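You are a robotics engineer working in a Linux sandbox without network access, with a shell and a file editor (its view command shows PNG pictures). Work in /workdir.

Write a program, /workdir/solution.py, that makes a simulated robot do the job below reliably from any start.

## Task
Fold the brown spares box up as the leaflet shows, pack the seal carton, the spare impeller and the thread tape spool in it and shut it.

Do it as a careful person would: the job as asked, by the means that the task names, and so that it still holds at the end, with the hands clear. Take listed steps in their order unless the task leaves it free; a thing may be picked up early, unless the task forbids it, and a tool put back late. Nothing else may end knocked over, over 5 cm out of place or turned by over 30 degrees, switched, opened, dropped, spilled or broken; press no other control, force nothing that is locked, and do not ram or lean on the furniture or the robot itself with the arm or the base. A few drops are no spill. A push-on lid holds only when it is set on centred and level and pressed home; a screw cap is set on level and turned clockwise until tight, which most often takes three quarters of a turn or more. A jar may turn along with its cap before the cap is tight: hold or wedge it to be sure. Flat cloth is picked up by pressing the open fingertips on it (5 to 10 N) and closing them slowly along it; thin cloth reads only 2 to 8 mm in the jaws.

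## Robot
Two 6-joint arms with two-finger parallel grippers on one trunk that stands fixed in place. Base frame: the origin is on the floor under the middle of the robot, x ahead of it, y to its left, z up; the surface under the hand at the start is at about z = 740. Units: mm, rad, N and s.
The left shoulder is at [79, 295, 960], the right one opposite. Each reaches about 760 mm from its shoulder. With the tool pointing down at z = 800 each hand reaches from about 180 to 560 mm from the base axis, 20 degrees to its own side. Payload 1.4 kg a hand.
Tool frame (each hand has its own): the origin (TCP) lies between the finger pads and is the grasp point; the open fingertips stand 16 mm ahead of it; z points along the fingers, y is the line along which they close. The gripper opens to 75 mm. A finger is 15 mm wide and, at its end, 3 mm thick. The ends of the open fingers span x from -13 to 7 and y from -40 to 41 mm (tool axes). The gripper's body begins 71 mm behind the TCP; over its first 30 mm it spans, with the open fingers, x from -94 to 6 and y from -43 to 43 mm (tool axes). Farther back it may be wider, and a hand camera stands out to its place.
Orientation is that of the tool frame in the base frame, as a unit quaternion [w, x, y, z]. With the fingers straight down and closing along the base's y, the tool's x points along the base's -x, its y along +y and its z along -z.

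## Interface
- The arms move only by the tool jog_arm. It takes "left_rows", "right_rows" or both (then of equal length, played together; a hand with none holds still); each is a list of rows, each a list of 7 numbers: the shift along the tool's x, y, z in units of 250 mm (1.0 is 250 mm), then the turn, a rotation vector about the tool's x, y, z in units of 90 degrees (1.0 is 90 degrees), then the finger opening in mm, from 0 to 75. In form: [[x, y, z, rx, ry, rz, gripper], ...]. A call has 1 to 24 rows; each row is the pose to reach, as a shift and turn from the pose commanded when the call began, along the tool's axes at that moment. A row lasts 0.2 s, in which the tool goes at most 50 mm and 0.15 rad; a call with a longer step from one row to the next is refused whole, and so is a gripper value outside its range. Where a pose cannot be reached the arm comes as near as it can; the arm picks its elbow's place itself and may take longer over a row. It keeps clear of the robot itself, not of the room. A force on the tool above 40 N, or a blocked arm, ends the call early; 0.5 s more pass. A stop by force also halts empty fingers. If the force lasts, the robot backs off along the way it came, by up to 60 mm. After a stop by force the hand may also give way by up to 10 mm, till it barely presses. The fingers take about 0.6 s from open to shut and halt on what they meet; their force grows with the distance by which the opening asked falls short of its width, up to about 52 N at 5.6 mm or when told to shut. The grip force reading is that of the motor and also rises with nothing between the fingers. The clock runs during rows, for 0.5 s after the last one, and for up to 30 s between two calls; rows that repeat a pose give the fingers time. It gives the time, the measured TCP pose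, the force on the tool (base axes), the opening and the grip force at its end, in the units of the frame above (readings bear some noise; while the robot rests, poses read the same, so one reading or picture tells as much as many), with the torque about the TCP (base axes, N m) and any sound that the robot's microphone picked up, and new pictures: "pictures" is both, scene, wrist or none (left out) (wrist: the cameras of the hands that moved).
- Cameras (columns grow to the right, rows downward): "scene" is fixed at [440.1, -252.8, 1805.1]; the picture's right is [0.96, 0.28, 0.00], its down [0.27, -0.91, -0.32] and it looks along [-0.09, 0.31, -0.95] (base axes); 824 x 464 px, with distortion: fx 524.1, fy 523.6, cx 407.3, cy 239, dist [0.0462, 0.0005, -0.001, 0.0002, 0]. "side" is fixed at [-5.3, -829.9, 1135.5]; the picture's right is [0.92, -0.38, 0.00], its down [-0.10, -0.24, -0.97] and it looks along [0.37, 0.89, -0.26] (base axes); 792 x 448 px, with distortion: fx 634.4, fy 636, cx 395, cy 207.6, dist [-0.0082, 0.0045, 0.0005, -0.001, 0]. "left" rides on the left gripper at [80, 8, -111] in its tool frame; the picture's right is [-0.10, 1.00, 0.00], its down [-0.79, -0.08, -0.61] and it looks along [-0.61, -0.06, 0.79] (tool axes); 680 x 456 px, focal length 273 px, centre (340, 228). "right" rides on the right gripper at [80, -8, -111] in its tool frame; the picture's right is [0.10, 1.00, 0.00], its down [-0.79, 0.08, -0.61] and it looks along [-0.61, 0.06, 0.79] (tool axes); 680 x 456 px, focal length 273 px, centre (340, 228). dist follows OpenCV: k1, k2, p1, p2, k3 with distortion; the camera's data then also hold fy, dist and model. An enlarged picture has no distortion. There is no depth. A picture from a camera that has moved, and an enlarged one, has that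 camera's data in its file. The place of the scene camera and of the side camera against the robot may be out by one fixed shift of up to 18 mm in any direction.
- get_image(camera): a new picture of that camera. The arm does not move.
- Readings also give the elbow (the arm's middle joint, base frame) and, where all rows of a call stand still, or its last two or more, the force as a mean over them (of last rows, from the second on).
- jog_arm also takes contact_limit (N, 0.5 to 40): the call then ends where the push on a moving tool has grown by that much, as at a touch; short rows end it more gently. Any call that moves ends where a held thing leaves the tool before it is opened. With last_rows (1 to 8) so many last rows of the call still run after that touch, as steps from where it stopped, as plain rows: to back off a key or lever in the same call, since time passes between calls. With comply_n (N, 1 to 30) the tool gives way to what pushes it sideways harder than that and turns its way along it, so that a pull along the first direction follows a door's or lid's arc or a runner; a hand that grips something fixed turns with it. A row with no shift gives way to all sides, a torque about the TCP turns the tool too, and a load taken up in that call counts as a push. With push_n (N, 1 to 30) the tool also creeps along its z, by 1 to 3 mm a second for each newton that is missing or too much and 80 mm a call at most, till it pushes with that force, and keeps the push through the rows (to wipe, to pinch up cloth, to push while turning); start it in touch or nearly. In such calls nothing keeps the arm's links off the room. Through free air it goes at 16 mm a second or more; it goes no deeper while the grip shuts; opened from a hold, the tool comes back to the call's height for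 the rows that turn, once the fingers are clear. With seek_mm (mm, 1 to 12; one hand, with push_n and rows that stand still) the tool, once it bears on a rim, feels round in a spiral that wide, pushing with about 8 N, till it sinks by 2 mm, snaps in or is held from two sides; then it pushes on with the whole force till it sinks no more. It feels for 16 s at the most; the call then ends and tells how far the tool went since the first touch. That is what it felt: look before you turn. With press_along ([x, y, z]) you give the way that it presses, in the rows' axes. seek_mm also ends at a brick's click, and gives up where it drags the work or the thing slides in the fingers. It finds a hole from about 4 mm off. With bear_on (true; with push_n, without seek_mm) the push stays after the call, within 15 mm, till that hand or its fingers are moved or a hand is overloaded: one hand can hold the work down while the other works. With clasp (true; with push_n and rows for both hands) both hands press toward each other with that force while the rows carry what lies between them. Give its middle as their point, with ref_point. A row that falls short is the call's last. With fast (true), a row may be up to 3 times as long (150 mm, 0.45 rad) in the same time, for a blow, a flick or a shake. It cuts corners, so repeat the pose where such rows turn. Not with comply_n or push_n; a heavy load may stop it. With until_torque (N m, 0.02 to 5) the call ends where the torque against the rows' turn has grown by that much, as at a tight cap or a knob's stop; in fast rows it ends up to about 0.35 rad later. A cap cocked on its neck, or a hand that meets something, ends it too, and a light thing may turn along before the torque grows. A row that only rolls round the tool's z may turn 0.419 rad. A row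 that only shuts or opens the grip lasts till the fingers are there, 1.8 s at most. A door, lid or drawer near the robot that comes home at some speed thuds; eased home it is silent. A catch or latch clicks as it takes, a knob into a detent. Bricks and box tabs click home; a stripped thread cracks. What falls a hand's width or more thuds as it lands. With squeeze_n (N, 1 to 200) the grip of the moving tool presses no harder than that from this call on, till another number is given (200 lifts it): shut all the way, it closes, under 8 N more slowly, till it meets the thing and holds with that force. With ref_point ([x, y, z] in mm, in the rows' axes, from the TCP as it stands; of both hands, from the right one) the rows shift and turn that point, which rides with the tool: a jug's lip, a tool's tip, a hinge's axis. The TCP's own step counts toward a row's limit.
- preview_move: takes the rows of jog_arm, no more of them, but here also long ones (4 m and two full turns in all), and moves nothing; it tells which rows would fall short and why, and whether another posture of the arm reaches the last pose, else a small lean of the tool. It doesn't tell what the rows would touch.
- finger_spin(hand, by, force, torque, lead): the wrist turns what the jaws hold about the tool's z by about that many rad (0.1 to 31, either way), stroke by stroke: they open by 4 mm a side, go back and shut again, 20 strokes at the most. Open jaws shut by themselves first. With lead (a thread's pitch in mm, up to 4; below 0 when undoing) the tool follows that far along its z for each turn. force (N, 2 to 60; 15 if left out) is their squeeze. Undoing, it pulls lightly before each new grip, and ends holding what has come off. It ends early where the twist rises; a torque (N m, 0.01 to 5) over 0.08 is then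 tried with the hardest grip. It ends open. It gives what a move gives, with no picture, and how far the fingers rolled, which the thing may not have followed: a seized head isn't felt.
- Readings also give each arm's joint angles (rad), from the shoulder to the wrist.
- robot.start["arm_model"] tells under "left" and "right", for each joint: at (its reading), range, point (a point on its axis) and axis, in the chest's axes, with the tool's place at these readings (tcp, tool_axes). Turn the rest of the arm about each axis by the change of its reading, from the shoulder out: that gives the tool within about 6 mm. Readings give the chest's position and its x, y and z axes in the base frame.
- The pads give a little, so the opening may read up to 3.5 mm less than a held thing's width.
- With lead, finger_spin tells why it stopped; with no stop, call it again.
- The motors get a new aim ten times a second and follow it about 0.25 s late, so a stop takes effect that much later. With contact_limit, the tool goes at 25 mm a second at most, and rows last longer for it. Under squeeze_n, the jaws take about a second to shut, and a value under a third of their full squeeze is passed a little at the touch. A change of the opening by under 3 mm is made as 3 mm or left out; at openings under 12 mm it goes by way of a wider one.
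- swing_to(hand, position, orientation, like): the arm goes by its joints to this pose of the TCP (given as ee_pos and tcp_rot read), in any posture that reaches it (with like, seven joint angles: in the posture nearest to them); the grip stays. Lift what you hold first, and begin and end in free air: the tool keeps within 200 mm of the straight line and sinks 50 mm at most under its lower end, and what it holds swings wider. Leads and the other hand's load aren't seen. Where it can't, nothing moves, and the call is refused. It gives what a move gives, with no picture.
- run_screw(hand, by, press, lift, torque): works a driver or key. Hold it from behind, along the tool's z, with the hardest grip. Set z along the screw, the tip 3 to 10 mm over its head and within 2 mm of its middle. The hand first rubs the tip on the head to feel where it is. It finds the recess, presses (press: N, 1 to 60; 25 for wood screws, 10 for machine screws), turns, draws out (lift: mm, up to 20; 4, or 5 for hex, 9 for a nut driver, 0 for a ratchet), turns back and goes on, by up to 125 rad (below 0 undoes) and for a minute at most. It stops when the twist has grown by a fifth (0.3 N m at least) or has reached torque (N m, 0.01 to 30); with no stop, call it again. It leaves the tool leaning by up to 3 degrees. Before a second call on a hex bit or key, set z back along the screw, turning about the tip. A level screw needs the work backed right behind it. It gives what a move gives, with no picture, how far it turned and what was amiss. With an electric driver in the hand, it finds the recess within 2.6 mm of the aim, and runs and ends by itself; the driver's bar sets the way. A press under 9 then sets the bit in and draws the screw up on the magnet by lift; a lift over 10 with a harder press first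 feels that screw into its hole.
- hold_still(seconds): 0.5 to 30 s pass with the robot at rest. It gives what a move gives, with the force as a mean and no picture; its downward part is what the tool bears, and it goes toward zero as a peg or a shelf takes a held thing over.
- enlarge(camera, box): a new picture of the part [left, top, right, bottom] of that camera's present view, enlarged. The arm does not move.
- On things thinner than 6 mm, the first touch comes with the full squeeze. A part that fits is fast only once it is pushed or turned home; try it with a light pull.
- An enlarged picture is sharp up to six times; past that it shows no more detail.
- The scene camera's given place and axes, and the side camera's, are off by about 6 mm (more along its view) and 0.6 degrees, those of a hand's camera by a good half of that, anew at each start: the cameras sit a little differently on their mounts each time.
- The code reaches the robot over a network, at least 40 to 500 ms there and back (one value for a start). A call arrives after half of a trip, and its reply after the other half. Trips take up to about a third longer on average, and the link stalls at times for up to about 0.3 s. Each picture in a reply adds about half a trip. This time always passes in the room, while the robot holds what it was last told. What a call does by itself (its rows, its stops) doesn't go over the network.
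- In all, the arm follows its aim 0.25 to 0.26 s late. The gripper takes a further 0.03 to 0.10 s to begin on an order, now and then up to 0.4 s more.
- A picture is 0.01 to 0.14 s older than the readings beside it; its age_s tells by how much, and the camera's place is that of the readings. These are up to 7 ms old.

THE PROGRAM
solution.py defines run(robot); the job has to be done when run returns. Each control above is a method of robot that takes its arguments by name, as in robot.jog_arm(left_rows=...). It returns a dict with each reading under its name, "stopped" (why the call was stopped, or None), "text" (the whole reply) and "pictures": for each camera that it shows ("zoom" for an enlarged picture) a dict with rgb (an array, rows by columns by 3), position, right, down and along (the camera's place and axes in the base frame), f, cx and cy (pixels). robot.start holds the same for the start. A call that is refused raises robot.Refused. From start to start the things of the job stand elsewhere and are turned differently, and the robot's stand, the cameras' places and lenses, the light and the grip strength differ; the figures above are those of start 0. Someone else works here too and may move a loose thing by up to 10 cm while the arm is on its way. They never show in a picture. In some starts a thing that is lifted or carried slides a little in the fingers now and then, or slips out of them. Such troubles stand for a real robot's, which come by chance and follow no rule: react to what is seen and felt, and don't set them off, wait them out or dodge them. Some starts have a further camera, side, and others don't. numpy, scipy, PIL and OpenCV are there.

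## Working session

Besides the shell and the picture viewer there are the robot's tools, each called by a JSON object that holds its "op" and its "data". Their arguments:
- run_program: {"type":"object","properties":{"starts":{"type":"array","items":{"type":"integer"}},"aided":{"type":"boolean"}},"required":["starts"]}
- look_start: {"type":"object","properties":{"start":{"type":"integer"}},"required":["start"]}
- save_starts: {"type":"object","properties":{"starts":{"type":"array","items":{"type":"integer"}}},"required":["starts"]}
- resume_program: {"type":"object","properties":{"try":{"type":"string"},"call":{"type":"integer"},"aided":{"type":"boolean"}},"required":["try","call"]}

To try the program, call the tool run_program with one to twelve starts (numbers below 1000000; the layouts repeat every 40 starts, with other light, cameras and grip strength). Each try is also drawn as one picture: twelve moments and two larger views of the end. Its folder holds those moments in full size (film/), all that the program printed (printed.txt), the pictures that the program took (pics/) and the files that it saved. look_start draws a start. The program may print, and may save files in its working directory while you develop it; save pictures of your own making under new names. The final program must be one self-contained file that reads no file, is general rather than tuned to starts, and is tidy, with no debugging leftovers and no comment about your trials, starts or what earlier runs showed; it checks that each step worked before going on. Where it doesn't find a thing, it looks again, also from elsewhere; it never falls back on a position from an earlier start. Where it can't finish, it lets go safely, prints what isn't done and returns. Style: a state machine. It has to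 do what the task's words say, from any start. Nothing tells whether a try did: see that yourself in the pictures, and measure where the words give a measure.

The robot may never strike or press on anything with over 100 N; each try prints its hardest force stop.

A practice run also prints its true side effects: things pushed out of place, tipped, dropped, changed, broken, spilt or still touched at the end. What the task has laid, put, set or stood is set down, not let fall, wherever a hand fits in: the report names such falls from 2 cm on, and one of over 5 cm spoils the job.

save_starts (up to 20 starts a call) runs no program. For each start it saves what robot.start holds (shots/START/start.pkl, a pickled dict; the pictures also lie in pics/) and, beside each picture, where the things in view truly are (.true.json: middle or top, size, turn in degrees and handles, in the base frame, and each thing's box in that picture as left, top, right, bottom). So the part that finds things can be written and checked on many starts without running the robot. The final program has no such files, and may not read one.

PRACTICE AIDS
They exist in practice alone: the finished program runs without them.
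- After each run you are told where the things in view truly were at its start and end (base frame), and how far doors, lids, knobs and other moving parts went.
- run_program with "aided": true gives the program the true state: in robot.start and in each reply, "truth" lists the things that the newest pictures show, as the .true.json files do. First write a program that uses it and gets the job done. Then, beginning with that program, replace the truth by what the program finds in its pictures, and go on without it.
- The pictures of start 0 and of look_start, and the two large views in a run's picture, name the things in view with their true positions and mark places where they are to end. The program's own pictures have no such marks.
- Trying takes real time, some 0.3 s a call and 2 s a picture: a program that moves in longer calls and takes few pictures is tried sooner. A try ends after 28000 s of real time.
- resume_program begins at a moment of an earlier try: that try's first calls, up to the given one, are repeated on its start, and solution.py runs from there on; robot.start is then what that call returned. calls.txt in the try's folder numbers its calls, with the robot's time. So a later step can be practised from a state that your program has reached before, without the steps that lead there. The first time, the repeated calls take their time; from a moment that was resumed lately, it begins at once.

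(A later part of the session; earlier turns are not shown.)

```bash
cd /workdir && wc -l *.py
```

```text
    45 boxm.py
    13 cal1.py
    34 cal2.py
    18 cal3.py
   754 core.py
    85 dev.py
    27 dry.py
    13 exp_ears.py
   143 fold.py
    19 fr.py
    21 geo.py
    20 gp.py
    15 jd.py
   658 job.py
    40 kin.py
   109 lib0.py
    47 lib1.py
    45 lib2.py
    10 mont.py
    14 reach.py
    20 rect.py
     5 relook.py
    18 scan.py
    14 scan2.py
    24 scan3.py
    13 solution.py
    13 summ.py
    31 sv.py
    14 t1.py
    17 t2.py
    22 t3.py
    15 t4.py
    13 t5.py
    15 t6.py
    18 t7.py
     9 t8.py
     7 t9.py
    12 t_ekf.py
    22 tips.py
    11 top.py
    12 top2.py
   103 vis.py
  2558 total
```

```bash
cd /workdir && cat core.py
```

```text
import re
from itertools import product

import cv2
import numpy as np
from scipy.ndimage import map_coordinates
from scipy.spatial import cKDTree
from scipy.spatial.transform import Rotation

HANDS = ('left', 'right')
BENCH = 740.0
X, Y, Z = np.eye(3)
rad, deg = np.radians, np.degrees


class Trouble(Exception):
    """A step did not go as planned."""


# ---------------------------------------------------------------- geometry

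def unit(v):
    return np.asarray(v, float) / np.linalg.norm(v)


def turn(axis, angle):
    """Rotation about a unit axis by an angle in radians."""
    x, y, z = axis
    c, s = np.cos(angle), np.sin(angle)
    k = 1 - c
    return np.array([[c + x * x * k, x * y * k - z * s, x * z * k + y * s],
                     [y * x * k + z * s, c + y * y * k, y * z * k - x * s],
                     [z * x * k - y * s, z * y * k + x * s, c + z * z * k]])


def exp_rot(v):
    angle = np.linalg.norm(v)
    return turn(v / angle, angle) if angle > 1e-12 else np.eye(3)


def log_rot(R):
    return cv2.Rodrigues(R)[0].ravel() if np.trace(R) < 2.999 else np.array(
        [R[2, 1] - R[1, 2], R[0, 2] - R[2, 0], R[1, 0] - R[0, 1]]) / 2


def from_quat(q):
    return Rotation.from_quat([*q[1:], q[0]]).as_matrix()


def upright(camera_side, lean=0.0):
    """Fingers down, the hand camera toward camera_side, the hand leaning that way by lean degrees."""
    x = unit(camera_side)
    return turn(np.cross(Z, x), rad(lean)) @ np.array([x, np.cross(x, Z), -Z]).T


def fill(outline, step):
    """Points that cover a polygon and its edges."""
    P = np.array(outline, 'f4')
    grid = np.mgrid[P[:, 0].min():P[:, 0].max():step, P[:, 1].min():P[:, 1].max():step].reshape(2, -1).T
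    inside = [p for p in grid if cv2.pointPolygonTest(P, (float(p[0]), float(p[1])), False) > 0]
    rim = [a + (b - a) * t for a, b in zip(P, np.roll(P, -1, 0))
           for t in np.linspace(0, 1, int(np.linalg.norm(b - a) / step) + 2)[1:]]
    return np.array(inside + rim, float)


def shell(low, high, step=10):
    """Points on the faces of a cuboid."""
    axes = [np.linspace(a, b, int((b - a) / step) + 2) for a, b in zip(low, high)]
    grid = np.stack(np.meshgrid(*axes), -1).reshape(-1, 3)
    return grid[((grid == low) | (grid == high)).any(1)]


# ---------------------------------------------------------------- the box
# Box frame: u to the right, v toward the lid, w up from the bench under the middle of the base.

def both_halves(half):
    return half + [(-u, v) for u, v in half[::-1]]


def flipped(outline, su, sv=1):
    return [(su * u, sv * v) for u, v in outline]


SIDE = [(86.5, -63), (141.2, -63), (141.2, 63), (86.5, 63)]
EAR = [(89.5, 63), (139, 63), (139, 103), (129, 122.5), (89.5, 122.5)]
WING = [(82, 127.5), (92, 129.8), (99.2, 134.8), (110.3, 146.7), (128, 178.3), (128, 218.4), (82, 236.4)]
PANELS = {  # name: parent, a point of the crease, direction away from the crease, outline when flat
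    'base': (None, None, None, both_halves([(86.5, -66.5), (86.5, 66.5)])),
    'R': ('base', (86.5, 0), (1, 0), SIDE),
    'L': ('base', (-86.5, 0), (-1, 0), flipped(SIDE, -1)),
    'RB': ('R', (115, 63), (0, 1), EAR),
    'RF': ('R', (115, -63), (0, -1), flipped(EAR, 1, -1)),
    'LB': ('L', (-115, 63), (0, 1), flipped(EAR, -1)),
    'LF': ('L', (-115, -63), (0, -1), flipped(EAR, -1, -1)),
    'F': ('base', (0, -66.5), (0, -1), both_halves([(86.5, -66.5), (86.5, -121.5)])),
    'T': ('F', (0, -121.5), (0, -1), both_halves([(84, -121.5), (82, -128.4)])),
    'I': ('T', (0, -128.4), (0, -1),
          both_halves([(82.5, -128.4), (80, -181), (66, -181), (66, -184), (29, -184), (29, -181)])),
    'B': ('base', (0, 66.5), (0, 1), both_halves([(86, 66.5), (86, 121.6)])),
    'lid': ('B', (0, 121.6), (0, 1), both_halves([(82, 121.6), (82, 244.5)])),
    'flap': ('lid', (0, 244.5), (0, 1), both_halves([(75.8, 244.5), (64.3, 290.6)])),
    'RW': ('lid', (82, 198), (1, 0), WING),
    'LW': ('lid', (-82, 198), (-1, 0), flipped(WING, -1)),
}
NAMES = list(PANELS)
CARD = 3.0


def panel_poses(angles):
    """Rotation and shift of every panel in the box frame for crease angles in degrees."""
    poses = {'base': (np.eye(3), np.zeros(3))}
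    for name in NAMES[1:]:
        parent, point, out, _ = PANELS[name]
        R = turn((out[1], -out[0], 0), rad(angles.get(name, 0)))
        point = np.array([*point, CARD / 2])
        R0, t0 = poses[parent]
        poses[name] = R0 @ R, R0 @ (point - R @ point) + t0
    return poses


def rim_samples(outline, step=5):
    """Points along an outline with their outward normals."""
    P = np.array(outline, float)
    Q = np.roll(P, -1, 0)
    sense = np.sign(np.sum(P[:, 0] * Q[:, 1] - P[:, 1] * Q[:, 0]))
    rows = []
    for a, b in zip(P, Q):
        length = np.linalg.norm(b - a)
        d = (b - a) / length
        if length > 6:
            rows += [[*(a + d * t), sense * d[1], -sense * d[0]]
                     for t in np.linspace(3, length - 3, int(length / step) + 1)]
    return rows


def panel_map():
    """Which panel covers each millimetre of the flat blank."""
    labels = np.zeros((600, 600), 'u1')
    for i, name in enumerate(NAMES):
        cv2.fillPoly(labels, [np.round((np.array(PANELS[name][3]) + 300) * 8).astype('i4')], i + 1, shift=3)
    return labels


RIM = np.array([[i, *row] for i, name in enumerate(NAMES) for row in rim_samples(PANELS[name][3])])
FACES = {name: np.insert(fill(PANELS[name][3], 5), 2, CARD / 2, axis=1) for name in NAMES}
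LABELS = panel_map()


def panel_points(angles, names=NAMES):
    return np.vstack([FACES[name] @ R.T + t for name, (R, t) in panel_poses(angles).items() if name in names])


def first_hit(poses, eye, rays):
    """Index of the first panel that each ray meets, or -1; all in the box frame."""
    depth, which = np.full(len(rays), np.inf), np.full(len(rays), -1)
    for i, (R, t) in enumerate(poses.values()):
        e, d = R.T @ (eye - t), rays @ R
        ends = np.clip((np.array([[0], [CARD]]) - e[2]) / (d[:, 2] + 1e-12), 0, 6)
        s = np.linspace(*ends, 7)
        cell = np.clip(e[:2] + s[..., None] * d[:, :2] + 300.5, 0, 599).astype(int)
        s = np.where((LABELS[cell[..., 1], cell[..., 0]] == i + 1) & (ends[0] != ends[1]), s, np.inf).min(0)
        which[s < depth], depth = i, np.minimum(s, depth)
    return which


# ---------------------------------------------------------------- the arms

TIP = 16.0                                                    # the fingertips ahead of the TCP
STIFFNESS = np.array([80, 80, 80, 10, 10, 10.])               # N m / rad
FRICTION = np.array([4.3, 10.4, 7.9, 7.4, 7, 6.7]) * 1e-3     # rad that a moving joint trails
BACKLASH = np.array([2.5, 0.8, 0, 0, 0, 0]) * 1e-3            # rad that a link trails its motor
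FLEX = np.array([1.2, 1.8, 0.8, 4, 4, 4]) * 1e-3              # rad / N m between motor and link
JOINTS = [0, 1, 3, 4, 5, 6]
LINKS = (34, 36, 30, 38)                                      # radii of the links from the wrist to the upper arm
KEPT_CLEAR = (34, 46, 54, 60)                                 # and what the robot keeps clear round them

FINGER = fill([(6, 16), (-5, 16), (-47, -27), (-67, -39), (-95, -47), (-95, -54), (6, -54)], 6)
FINGER_THICKNESS = np.interp(-FINGER[:, 1], [-16, 10, 53], [2, 7, 23])
HAND_BODY = np.vstack([
    shell([-95, -42, -85], [8, 42, -54], 14), shell([75, -22, -133], [103, 22, -103], 14),
    shell([-20, -8, -128], [75, 8, -114], 16),
    [(-43 + 30 * np.cos(a), 30 * np.sin(a), z) for a in np.arange(0, 6.2, .52) for z in range(-150, -84, 16)]])
BALL = np.array([[np.sqrt(1 - z * z) * np.cos(2.4 * i), np.sqrt(1 - z * z) * np.sin(2.4 * i), z]
                 for i, z in enumerate(np.linspace(-.96, .96, 24))])


def other(hand):
    return HANDS[hand == 'left']


def hand_points(gap):
    """The hand's surface in the tool frame."""
    fingers = [np.c_[FINGER[:, 0], side * (gap / 2 + k * FINGER_THICKNESS), FINGER[:, 1]]
               for side in (-1, 1) for k in (0, 1)]
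    return np.vstack(fingers + [HAND_BODY])


def trunk_distance(points):
    """How far points lie from the robot's trunk and its shelf."""
    x, z = points[..., 0], points[..., 2]
    return np.minimum(np.hypot(np.maximum(x - 150, 0), np.maximum(np.abs(z - 842) - 23, 0)), np.where(z < 820, x - 70, 99))


class Chain:
    """Kinematics of one arm."""

    def __init__(self, start, hand):
        model, chest = start['arm_model'][hand], np.array(start['chest position'])
        self.q0 = np.array(model['at'])[JOINTS]
        self.low, self.high = np.array(model['range'])[JOINTS].T
        self.points = np.array(model['point'])[JOINTS] + chest
        self.axes = [unit(a) for a in np.array(model['axis'])[JOINTS]]
        self.p0 = np.array(model['tcp']) + chest
        self.R0 = Rotation.from_matrix(np.array(model['tool_axes']).T).as_matrix()
        p, _, points, axes = self.links(np.array([0, 0, 0, 0, np.pi / 2, 0]))      # the arm stretched straight up
        self.foot, self.sign = points[0], np.sign(axes[0, 2])
        self.shoulder, self.upper, self.fore = np.diff(points[:4, 2] + 1j * points[:4, 0])
        self.wrist_length = points[4, 2] - points[3, 2]
        self.hand_length = np.array([p[0] - points[5, 0], 0, p[2] + TIP - points[4, 2]])

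    def links(self, q):
        """The TCP's place and orientation, and the joints' places and axes."""
        R, t, points, axes = np.eye(3), np.zeros(3), [], []
        for point, axis, angle in zip(self.points, self.axes, q - self.q0):
            points.append(R @ point + t)
            axes.append(R @ axis)
            R = R @ turn(axis, angle)
            t = points[-1] - R @ point
        return R @ self.p0 + t, R @ self.R0, np.array(points), np.array(axes)

    def tip(self, q):
        p, R = self.links(q)[:2]
        return p + TIP * R[:, 2], R

    def inverse(self, tip, R, offsets=0):
        """Joint angles that put the fingertips there, and how far they stay from their limits; takes stacks, too."""
        x, z = R[..., 0], R[..., 2]
        wrist = tip - R @ self.hand_length - self.foot
        heading = np.arctan2(wrist[..., 1], wrist[..., 0])
        ahead = np.stack([np.cos(heading), np.sin(heading), 0 * heading], -1)
        normal = np.cross(Z, ahead)
        pitch = np.arctan2((z * ahead).sum(-1), z[..., 2]) % (2 * np.pi)
        fifth = np.cross(normal, z)
        roll = np.arctan2((x * np.cross(z, fifth)).sum(-1), (x * fifth).sum(-1))
        end = wrist[..., 2] + 1j * (wrist * ahead).sum(-1) - self.shoulder - self.wrist_length * np.exp(1j * pitch)
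        upper, fore = abs(self.upper), abs(self.fore)
        cosine = (abs(end) ** 2 - upper ** 2 - fore ** 2) / (2 * upper * fore)
        elbow = np.arccos(np.clip(cosine, -1, 1)) - np.angle(self.fore / self.upper)
        lift = np.angle(end / (self.upper + self.fore * np.exp(1j * elbow)))
        side = np.arcsin(np.clip((z * normal).sum(-1), -1, 1))
        q = np.stack([self.sign * heading, lift, elbow, pitch - lift - elbow,
                      np.pi / 2 - self.sign * side, self.sign * roll], -1)
        room = np.minimum(q - offsets - self.low, self.high - q + offsets) * [1.5, 1.5, 1.5, 1.5, 1.5, 2.5]
        return q, np.minimum(room.min(-1), 2 * (0.995 - abs(cosine)))

    def solve(self, tip, R, margin=0.0):
        q, room = self.inverse(tip, R)
        return q if room > margin else None

    def torques(self, q, force, at):
        """Joint torques of gravity, and those that make the point `at` push with `force`."""
        p, R, points, axes = self.links(q)
        centres = np.vstack([(points[1:5] + points[2:6]) / 2, p + R @ [-30, 0, -100]])
        weights = 9.81 * np.array([1.4, 1.0, .45, .4, .9])
        gravity = [0] + [-np.cross(axes[j], weights[j - 1:] @ (centres[j - 1:] - points[j]))[2] for j in range(1, 6)]
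        return np.array(gravity) / 1000, np.cross(axes, at - points) @ force / 1000

    def surface(self, q, gap, radii=LINKS[:3]):
        """Points on the hand and on the links behind it."""
        p, R, points, _ = self.links(q)
        out = [hand_points(gap) @ R.T + p]
        for a, b, radius in zip(points[::-1], points[-2::-1], radii):
            out += [a + (b - a) * t + radius * BALL for t in np.linspace(0, 1, int(np.linalg.norm(b - a) / 30) + 2)]
        return np.vstack(out)


class Arm:
    """What one arm was last told and what it reads."""

    def __init__(self, start, hand):
        self.hand, self.chain = hand, Chain(start, hand)
        self.sense = np.zeros(6)        # the way in which each joint last moved
        self.trail = FRICTION           # and how far it trails its command
        self.read(start)
        self.rest()

    def read(self, reply):
        self.q = np.array(reply[self.hand + '_joint angles'])[JOINTS]
        self.pose = np.array(reply[self.hand + '_ee_pos']), from_quat(reply[self.hand + '_tcp_rot'])
        self.gap = reply[self.hand + '_finger_gap']
        self.squeeze = reply[self.hand + '_gripper_force']
        self.felt = np.array(reply[self.hand + '_wrist_force'])
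        self.moment = np.array(reply[self.hand + '_moment'])

    def rest(self):
        """The command is the pose that was read, as at the start and after a stop."""
        self.command, self.grip = self.pose, self.gap
        self.aim, self.force = None, np.zeros(3)

    def bend(self, q, force, at):
        """What the links turn beyond their motors, and what the motors give way to the force."""
        gravity, load = self.chain.torques(q, force, at)
        return FLEX * (gravity - [0, 8, -5, -1, 0, 0] - load) - BACKLASH * self.sense, load / STIFFNESS


# ---------------------------------------------------------------- pictures

class View:
    """One picture with its camera's data."""

    def __init__(self, picture, camera):
        self.camera, self.rgb = camera, picture['rgb']
        axes = np.array([picture['right'], picture['down'], picture['along']], float)
        self.axes, self.place = Rotation.from_matrix(axes).as_matrix(), np.array(picture['position'], float)
        self.focal = np.array([picture['f'], picture.get('fy', picture['f'])])
        self.centre = np.array([picture['cx'], picture['cy']]) - 0.5
        self.lens = picture.get('dist')
        smooth = cv2.GaussianBlur(self.rgb.astype('f4'), (0, 0), 0.8)
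        self.brown = smooth[..., 0] - smooth[..., 2]
        tint = np.log(smooth + 6)
        self.red, self.light, self.blue = tint[..., 0] - tint[..., 1], tint[..., 1], tint[..., 2] - tint[..., 1]
        self.card = np.where(self.red < .45, np.clip((self.red - self.blue - .26) / .08, -1, 1), -1)
        self.hidden = np.zeros(self.rgb.shape[:2], 'u1')

    def pixels(self, points, place, axes):
        d = (points - place) @ axes.T
        ab = d[..., :2] / np.maximum(d[..., 2:], 1)
        if self.lens is not None:
            k, r2, a, b = self.lens, (ab ** 2).sum(-1, keepdims=True), ab[..., :1], ab[..., 1:]
            ab = ab * (1 + k[0] * r2 + k[1] * r2 * r2) + np.concatenate(
                [2 * k[2] * a * b + k[3] * (r2 + 2 * a * a), k[2] * (r2 + 2 * b * b) + 2 * k[3] * a * b], -1)
< truncated lines 332-496 >
...box(x), self.camera(view, x), panel_poses(self.angles(x))
        eye, panel = Rb.T @ (place - tb), RIM[:, 0].astype(int)
        R, t = (np.array([p[k] for p in poses.values()])[panel] for k in (0, 1))
        out, up = np.einsum('nij,nj->ni', R[:, :, :2], RIM[:, 3:]), R[:, :, 2]
        rays = np.einsum('nij,nj->ni', R[:, :, :2], RIM[:, 1:3]) + t + up * CARD / 2 - eye
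        face = np.where((rays * out).sum(1) * (rays * up).sum(1) < 0, 1, -1)[:, None]
        points, rays = np.c_[RIM[:, 1:3], (1 + face) * CARD / 2], rays + face * up * CARD / 2
        across, depth = np.cross(rays, np.cross(out, up)), rays @ Rb.T @ axes[2]
        across *= (np.sign((across * (out + face * up)).sum(1)) * np.maximum(depth / view.focal[0], .6)
                   / (np.linalg.norm(across, axis=1) + 1e-9))[:, None]
        pixels, beside = (view.pixels((eye + r) @ Rb.T + tb, place, axes) for r in (rays, rays + across))
        along = view.pixels((eye + rays + np.cross(out, up)) @ Rb.T + tb, place, axes) - pixels
        normals = along[:, ::-1] * [1, -1] / (np.linalg.norm(along, axis=1, keepdims=True) + 1e-9)
        normals *= np.sign((normals * (beside - pixels)).sum(1))[:, None]
        keep = (depth > 30) & (np.linalg.norm(along, axis=1) * depth > .3 * view.focal[0]) & (pixels > 6).all(1) & (pixels < np.array(view.hidden.shape[::-1]) - 7).all(1)
        keep[keep] = view.hidden[tuple(pixels[keep].astype(int).T[::-1])] == 0
        for k, wanted in ((-2, panel), (2.5, -1), (5, -1)):
            keep[keep] = first_hit(poses, eye, (rays + k * across)[keep]) == np.broadcast_to(wanted, keep.shape)[keep]
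        return panel[keep], points[keep], pixels[keep], normals[keep]

    def see_box(self, view):
        """Fits the card's outline to a picture; gives the share of the outline that was found."""
        parts = [self.MOUNT[view.camera], self.BOX]
        if view.camera in HANDS:
            parts += [self.OFFSET[view.camera], self.PLAY[view.camera]]
        entries = [i for s in parts for i in range(s.start, s.stop)] + list(self.CREASE.values())
        x, widest, loose = self.x, None, self.P + np.diag(self.SLACK ** 2)
        for reach in (40, 25, 14, 8, 5, 3, 3):
            panel, points, pixels, normals = self.silhouette(view, x)
            if len(panel) < 15:
                return 0
            J = self.jacobian(lambda y: (self.rim_pixels(view, y, panel, points) * normals).sum(1), x, entries)[1]
            widest = widest or max(8, 3 * np.sqrt(np.percentile((J @ loose * J).sum(1), 90)))
            reach = int(min(reach, widest))
            shift, sharp = view.seek(pixels, normals, reach)
            found = sharp > max(5, .3 * np.percentile(sharp, 70))
            noise, seen, guess = max(reach / 5, .6), shift + J @ (x - self.x), x - self.x
            for width in (4, 2, 1, 1, 1):
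                weights = found / (1 + ((seen - J @ guess) / (noise * width)) ** 2) ** 2 / (6 * noise ** 2)
                guess = self.posterior(J, weights, loose) @ J.T @ (weights * seen)
            x = self.x + guess
        good = found & (np.abs(seen - J @ guess) < 2)
        view.fit = panel, pixels, good
        if good.sum() < 25 or good.mean() < .68:
            return 0
        P = self.posterior(J, weights, self.P + np.diag((self.SLACK / 12) ** 2))
        self.x, self.P = self.x + P @ J.T @ (weights * seen), (P + P.T) / 2
        return good.mean()

    def find_box(self, view, shift, angle):
        """Searches a picture for the box within a shift and an angle of where it was, then fits its outline."""
        (Rb, tb), (place, axes), poses = self.box(), self.camera(view), panel_poses(self.angles())
        eye, ground = Rb.T @ (place - tb), np.insert(np.moveaxis(np.mgrid[-220:221:11., -260:361:11.], 0, -1), 2, 0, -1)
        covered = (first_hit(poses, eye, ground.reshape(-1, 3) - eye) >= 0).reshape(ground.shape[:2])
        outside = ground[(cv2.dilate(covered.astype('u1'), np.ones((3, 3))) > 0) & ~covered]
        inside = panel_points(self.angles())
        best, _ = view.match(view.card, inside[::len(inside) // 170], outside, self.x[self.BOX], (shift, shift, rad(angle)), (14, 3), place, axes)
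        before = self.x.copy(), self.P.copy()
        self.renew(self.BOX, best, [8, 8, rad(2.5)])
        found = self.see_box(view)
        if not found:
            self.x, self.P = before
        return found

    def explain(self, view, guesses=({},)):
        """Takes that guess of crease angles with which the box best suits a picture; searches for the box if need be."""
        before, best = (self.x, self.P), (0, self.x, self.P)
        for search, guess in product((False, True), guesses):
            if best[0] > (.86 if search else .94):
                break
            self.x, self.P = before[0].copy(), before[1].copy()
            self.expect(**guess)
            found = self.find_box(view, 112, 38) if search else self.see_box(view)
            if found > best[0] + .02:
                best = found, self.x, self.P
        _, self.x, self.P = best
        return best[0]


# ---------------------------------------------------------------- moving and looking

class Rig:
    """Both arms, moved in true coordinates, and the cameras."""

    def __init__(self, robot):
        self.robot, self.belief = robot, Belief()
        self.arms = {hand: Arm(robot.start, hand) for hand in HANDS}
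        self.reply = robot.start
        self.obstacles, self.clicks = {}, 0

    def take(self, reply):
        self.reply = reply
        self.clicks += reply['text'].partition('heard:')[2].count('click')
        for arm in self.arms.values():
            arm.read(reply)

    def joints(self, hand):
        """The true joint angles."""
        arm = self.arms[hand]
        return arm.q + self.belief.offsets(hand) + arm.bend(arm.q, arm.force, arm.pose[0])[0]

    def tip(self, hand):
        return self.arms[hand].chain.tip(self.joints(hand))

    def aim(self, hand):
        """The true joint angles that the arm was last sent to."""
        arm = self.arms[hand]
        return self.joints(hand) if arm.aim is None else arm.aim + self.belief.offsets(hand)

    def view(self, picture, camera):
        view = View(picture, camera)
        if camera in HANDS:
            arm = self.arms[camera]
            view.chain, view.q = arm.chain, self.joints(camera) - self.belief.offsets(camera)
            view.mount, view.mount_axes = arm.pose[1].T @ (view.place - arm.pose[0]), view.axes @ arm.pose[1]
            eye = view.mount + self.belief.x[Belief.MOUNT[camera]][:3], view.mount_axes
            finger = np.array([(6, 0, 16), (6, 3, 16), (-5, 0, 16), (-47, 0, -27), (-95, 0, -47), (8, 11, -15),
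                               (9, 26, -53), (9, 0, -58), (-95, 26, -54), (9, 24, -66)]) + arm.gap / 2 * Y
            for points in (finger, finger * [1, -1, 1], shell([-95, -45, -100], [10, 45, -54], 200)):
                view.hide_hull(points, *eye)
        for hand, arm in self.arms.items():
            if hand != camera:
                view.hide(arm.chain.surface(self.joints(hand), arm.gap, LINKS), *self.belief.camera(view), 14)
        return view

    def look(self, hand, guesses=({},)):
        """Updates the belief from a hand's camera."""
        view = self.view(self.robot.get_image(camera=hand)['pictures'][hand], hand)
        if self.arms[hand].gap > 74:
            self.belief.see_fingers(view)
        self.belief.renew(Belief.PLAY[hand], 0, [.002, .003, .003, .004, .004, .004])
        self.last_view = view
        return self.belief.explain(view, guesses)

    def overview(self):
        return self.view(self.robot.get_image(camera='scene')['pictures']['scene'], 'scene')

    def row(self, hand, q, grip, force, at):
        """The command that brings the links to q while the point `at` pushes with `force`."""
        arm = self.arms[hand]
        aim = q - self.belief.offsets(hand)
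        if arm.aim is not None:
            arm.sense = np.clip(arm.sense + (aim - arm.aim) / .003, -1, 1)
        arm.aim, arm.force, arm.grip = aim, force, grip
        beyond, give = arm.bend(q, force, at)
        return (*arm.chain.links(aim - beyond + give + arm.trail * arm.sense)[:2], grip)

    def line(self, hand, tip=None, R=None, grip=None, force=None, step=20, rows=1, point=(0, 0, 0)):
        """Rows along a straight line; what is left out stays. `point` is the one that pushes, from the tips in the tool's axes."""
        arm, q = self.arms[hand], self.aim(hand)
        (tip0, R0), grip0, force0 = arm.chain.tip(q), arm.grip, arm.force
        shift = np.zeros(3) if tip is None else tip - tip0
        spin = np.zeros(3) if R is None else log_rot(R @ R0.T)
        more = np.zeros(3) if force is None else force - force0
        wider = 0 if grip is None else grip - grip0
        count = int(np.ceil(max(rows, np.linalg.norm(shift) / step, np.linalg.norm(spin) / .09, np.linalg.norm(more) / 4)))
        out = []
        for s in np.arange(1, count + 1) / count:
            t, Rs = tip0 + s * shift, exp_rot(s * spin) @ R0
            q = arm.chain.solve(t, Rs)
            if q is None:
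                raise Trouble(f'the {hand} hand cannot reach {t.round()}')
            out.append(self.row(hand, q, grip0 + s * wider, force0 + s * more, t + Rs @ point))
        return out

    def play(self, hand, rows, **options):
        """Sends rows to an arm, in steps and calls that are not too long."""
        arm, steps = self.arms[hand], []
        for (p0, R0, *_), (p, R, grip) in zip([arm.command] + rows, rows):
            spin = log_rot(R @ R0.T)
            count = int(max(np.linalg.norm(p - p0) / 45, np.linalg.norm(spin) / .135)) + 1
            steps += [(p0 + s * (p - p0), exp_rot(s * spin) @ R0, grip) for s in np.arange(1, count + 1) / count]
        while steps:
            (p0, R0), part = arm.command, steps[:24]
            self.take(self.robot.jog_arm(**options, **{hand + '_rows': [
                [*map(float, R0.T @ (p - p0) / 250), *map(float, log_rot(R0.T @ R) / rad(90)), float(np.clip(grip, 0, 75))]
                for p, R, grip in part]}))
            arm.command, steps = part[-1][:2], steps[24:]
            stop = self.reply['stopped'] or ('out of reach' if 'out of reach' in self.reply['text'] else '')
            if not stop:
                continue
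            second = self.arms[other(hand)]     # a stop sets the commands of both arms to their poses
            wanted, arm.command, second.command = second.command, arm.pose, second.pose
            if 'left the tool' not in stop:     # which is also said of card that shifts between the fingers
                arm.rest()
                second.rest()
                raise Trouble(f'a move was stopped: {stop}')
            if second.force.any():
                self.play(second.hand, [(*wanted, second.grip)] * 2)
            row = re.search(r'row (\d+)', stop)
            steps = part[min(int(row.group(1)) if row else 24, len(part) - 1):] + steps

    def move(self, hand, *legs, **options):
        """Plays straight legs, each a dict of line()'s arguments."""
        self.play(hand, [row for leg in legs for row in self.line(hand, **leg)], **options)

    def settle(self, hand, tolerance=1.0):
        """Makes up for the joints' friction until a hand in free air is where it was sent."""
        arm, q = self.arms[hand], self.aim(hand)
        tip, _ = arm.chain.tip(q)
        _, _, points, axes = arm.chain.links(q)
        levers = np.linalg.norm(np.cross(axes, tip - points), axis=1)
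        for _ in range(5):
            if np.linalg.norm(self.tip(hand)[0] - tip) < tolerance:
                break
            error = q - self.joints(hand)
            error[np.abs(error) * levers < .35 * tolerance] = 0
            arm.trail = np.clip(arm.trail + error * arm.sense * (np.abs(arm.sense) == 1), .4 * FRICTION, 2.5 * FRICTION)
            arm.sense = np.where(error, np.sign(error), arm.sense)
            self.play(hand, [self.row(hand, q, arm.grip, arm.force, tip)] * 2)

    def surroundings(self, hand):
        """Trees of all that a hand has to keep clear of: the things, and the other arm."""
        arm, (R, t) = self.arms[other(hand)], self.belief.box()
        return (cKDTree(np.vstack([panel_points(self.belief.angles()) @ R.T + t, *self.obstacles.values()])),
                cKDTree(arm.chain.surface(self.aim(other(hand)), arm.gap, KEPT_CLEAR)))

    def clearance(self, hand, q, gap, trees, bench=True):
        points, wider = (self.arms[hand].chain.surface(q, gap, radii) for radii in (LINKS[:3], KEPT_CLEAR))
        room = [tree.query(p, distance_upper_bound=40)[0].min() for tree, p in zip(trees, (points, wider))]
        return min(*room, trunk_distance(points).min(), points[:, 2].min() - BENCH if bench else 40, 40)

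    def travel(self, hand, tip, R, grip):
        """Takes a hand through free air to a pose."""
        arm = self.arms[hand]
        start, goal = self.aim(hand), arm.chain.solve(tip, R)
        if goal is None:
            raise Trouble(f'the {hand} hand cannot reach {tip.round()}')
        trees, gap, arm.trail = self.surroundings(hand), max(grip, arm.grip), (arm.trail + FRICTION) / 2
        ends = [(arm.chain.tip(q)[0], self.clearance(hand, q, gap, trees)) for q in (start, goal)]

        def steps(a, b, size):
            return np.linspace(a, b, int(np.abs(b - a).max() / size) + 2)[1:]

        def free(a, b, margin):
            for q in steps(a, b, .05):
                here = arm.chain.tip(q)[0]
                wanted = min([margin] + [room - 2 + margin / 150 * np.linalg.norm(here - end) for end, room in ends])
                if self.clearance(hand, q, gap, trees) < wanted:
                    return False
            return True

        def raised(q, by):
            t, Rq = arm.chain.tip(q)
            for way in (Z, unit(Z - Rq[:, 2]), -Rq[:, 2]):
                up = arm.chain.solve(t + by * way, Rq)
                if up is not None:
                    return up
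            return q - by / 400 * np.array([0, 1, 0, 0, 0, 0])

        routes = [[]] + [[raised(start, a), raised(goal, b)] for a, b in ((40, 40), (90, 40), (40, 90), (100, 100), (170, 170))]
        random = np.random.default_rng(0)
        routes += [[r[0], raised((r[0] + r[1]) / 2, 60) + random.normal(0, .25, 6), r[1]] for r in routes[1:] * 8]
        for margin, via in [(25, via) for via in routes[:14]] + [(margin, via) for margin in (16, 9) for via in routes]:
            route = [start] + [np.clip(q, arm.chain.low + .03, arm.chain.high - .03) for q in via] + [goal]
            if all(free(a, b, margin) for a, b in zip(route, route[1:])):
                path = [q for a, b in zip(route, route[1:]) for q in steps(a, b, .055)]
                return self.play(hand, [self.row(hand, q, grip, np.zeros(3), tip) for q in path + [goal]], squeeze_n=200)
        raise Trouble(f'the {hand} hand finds no free way to {tip.round()}')
```

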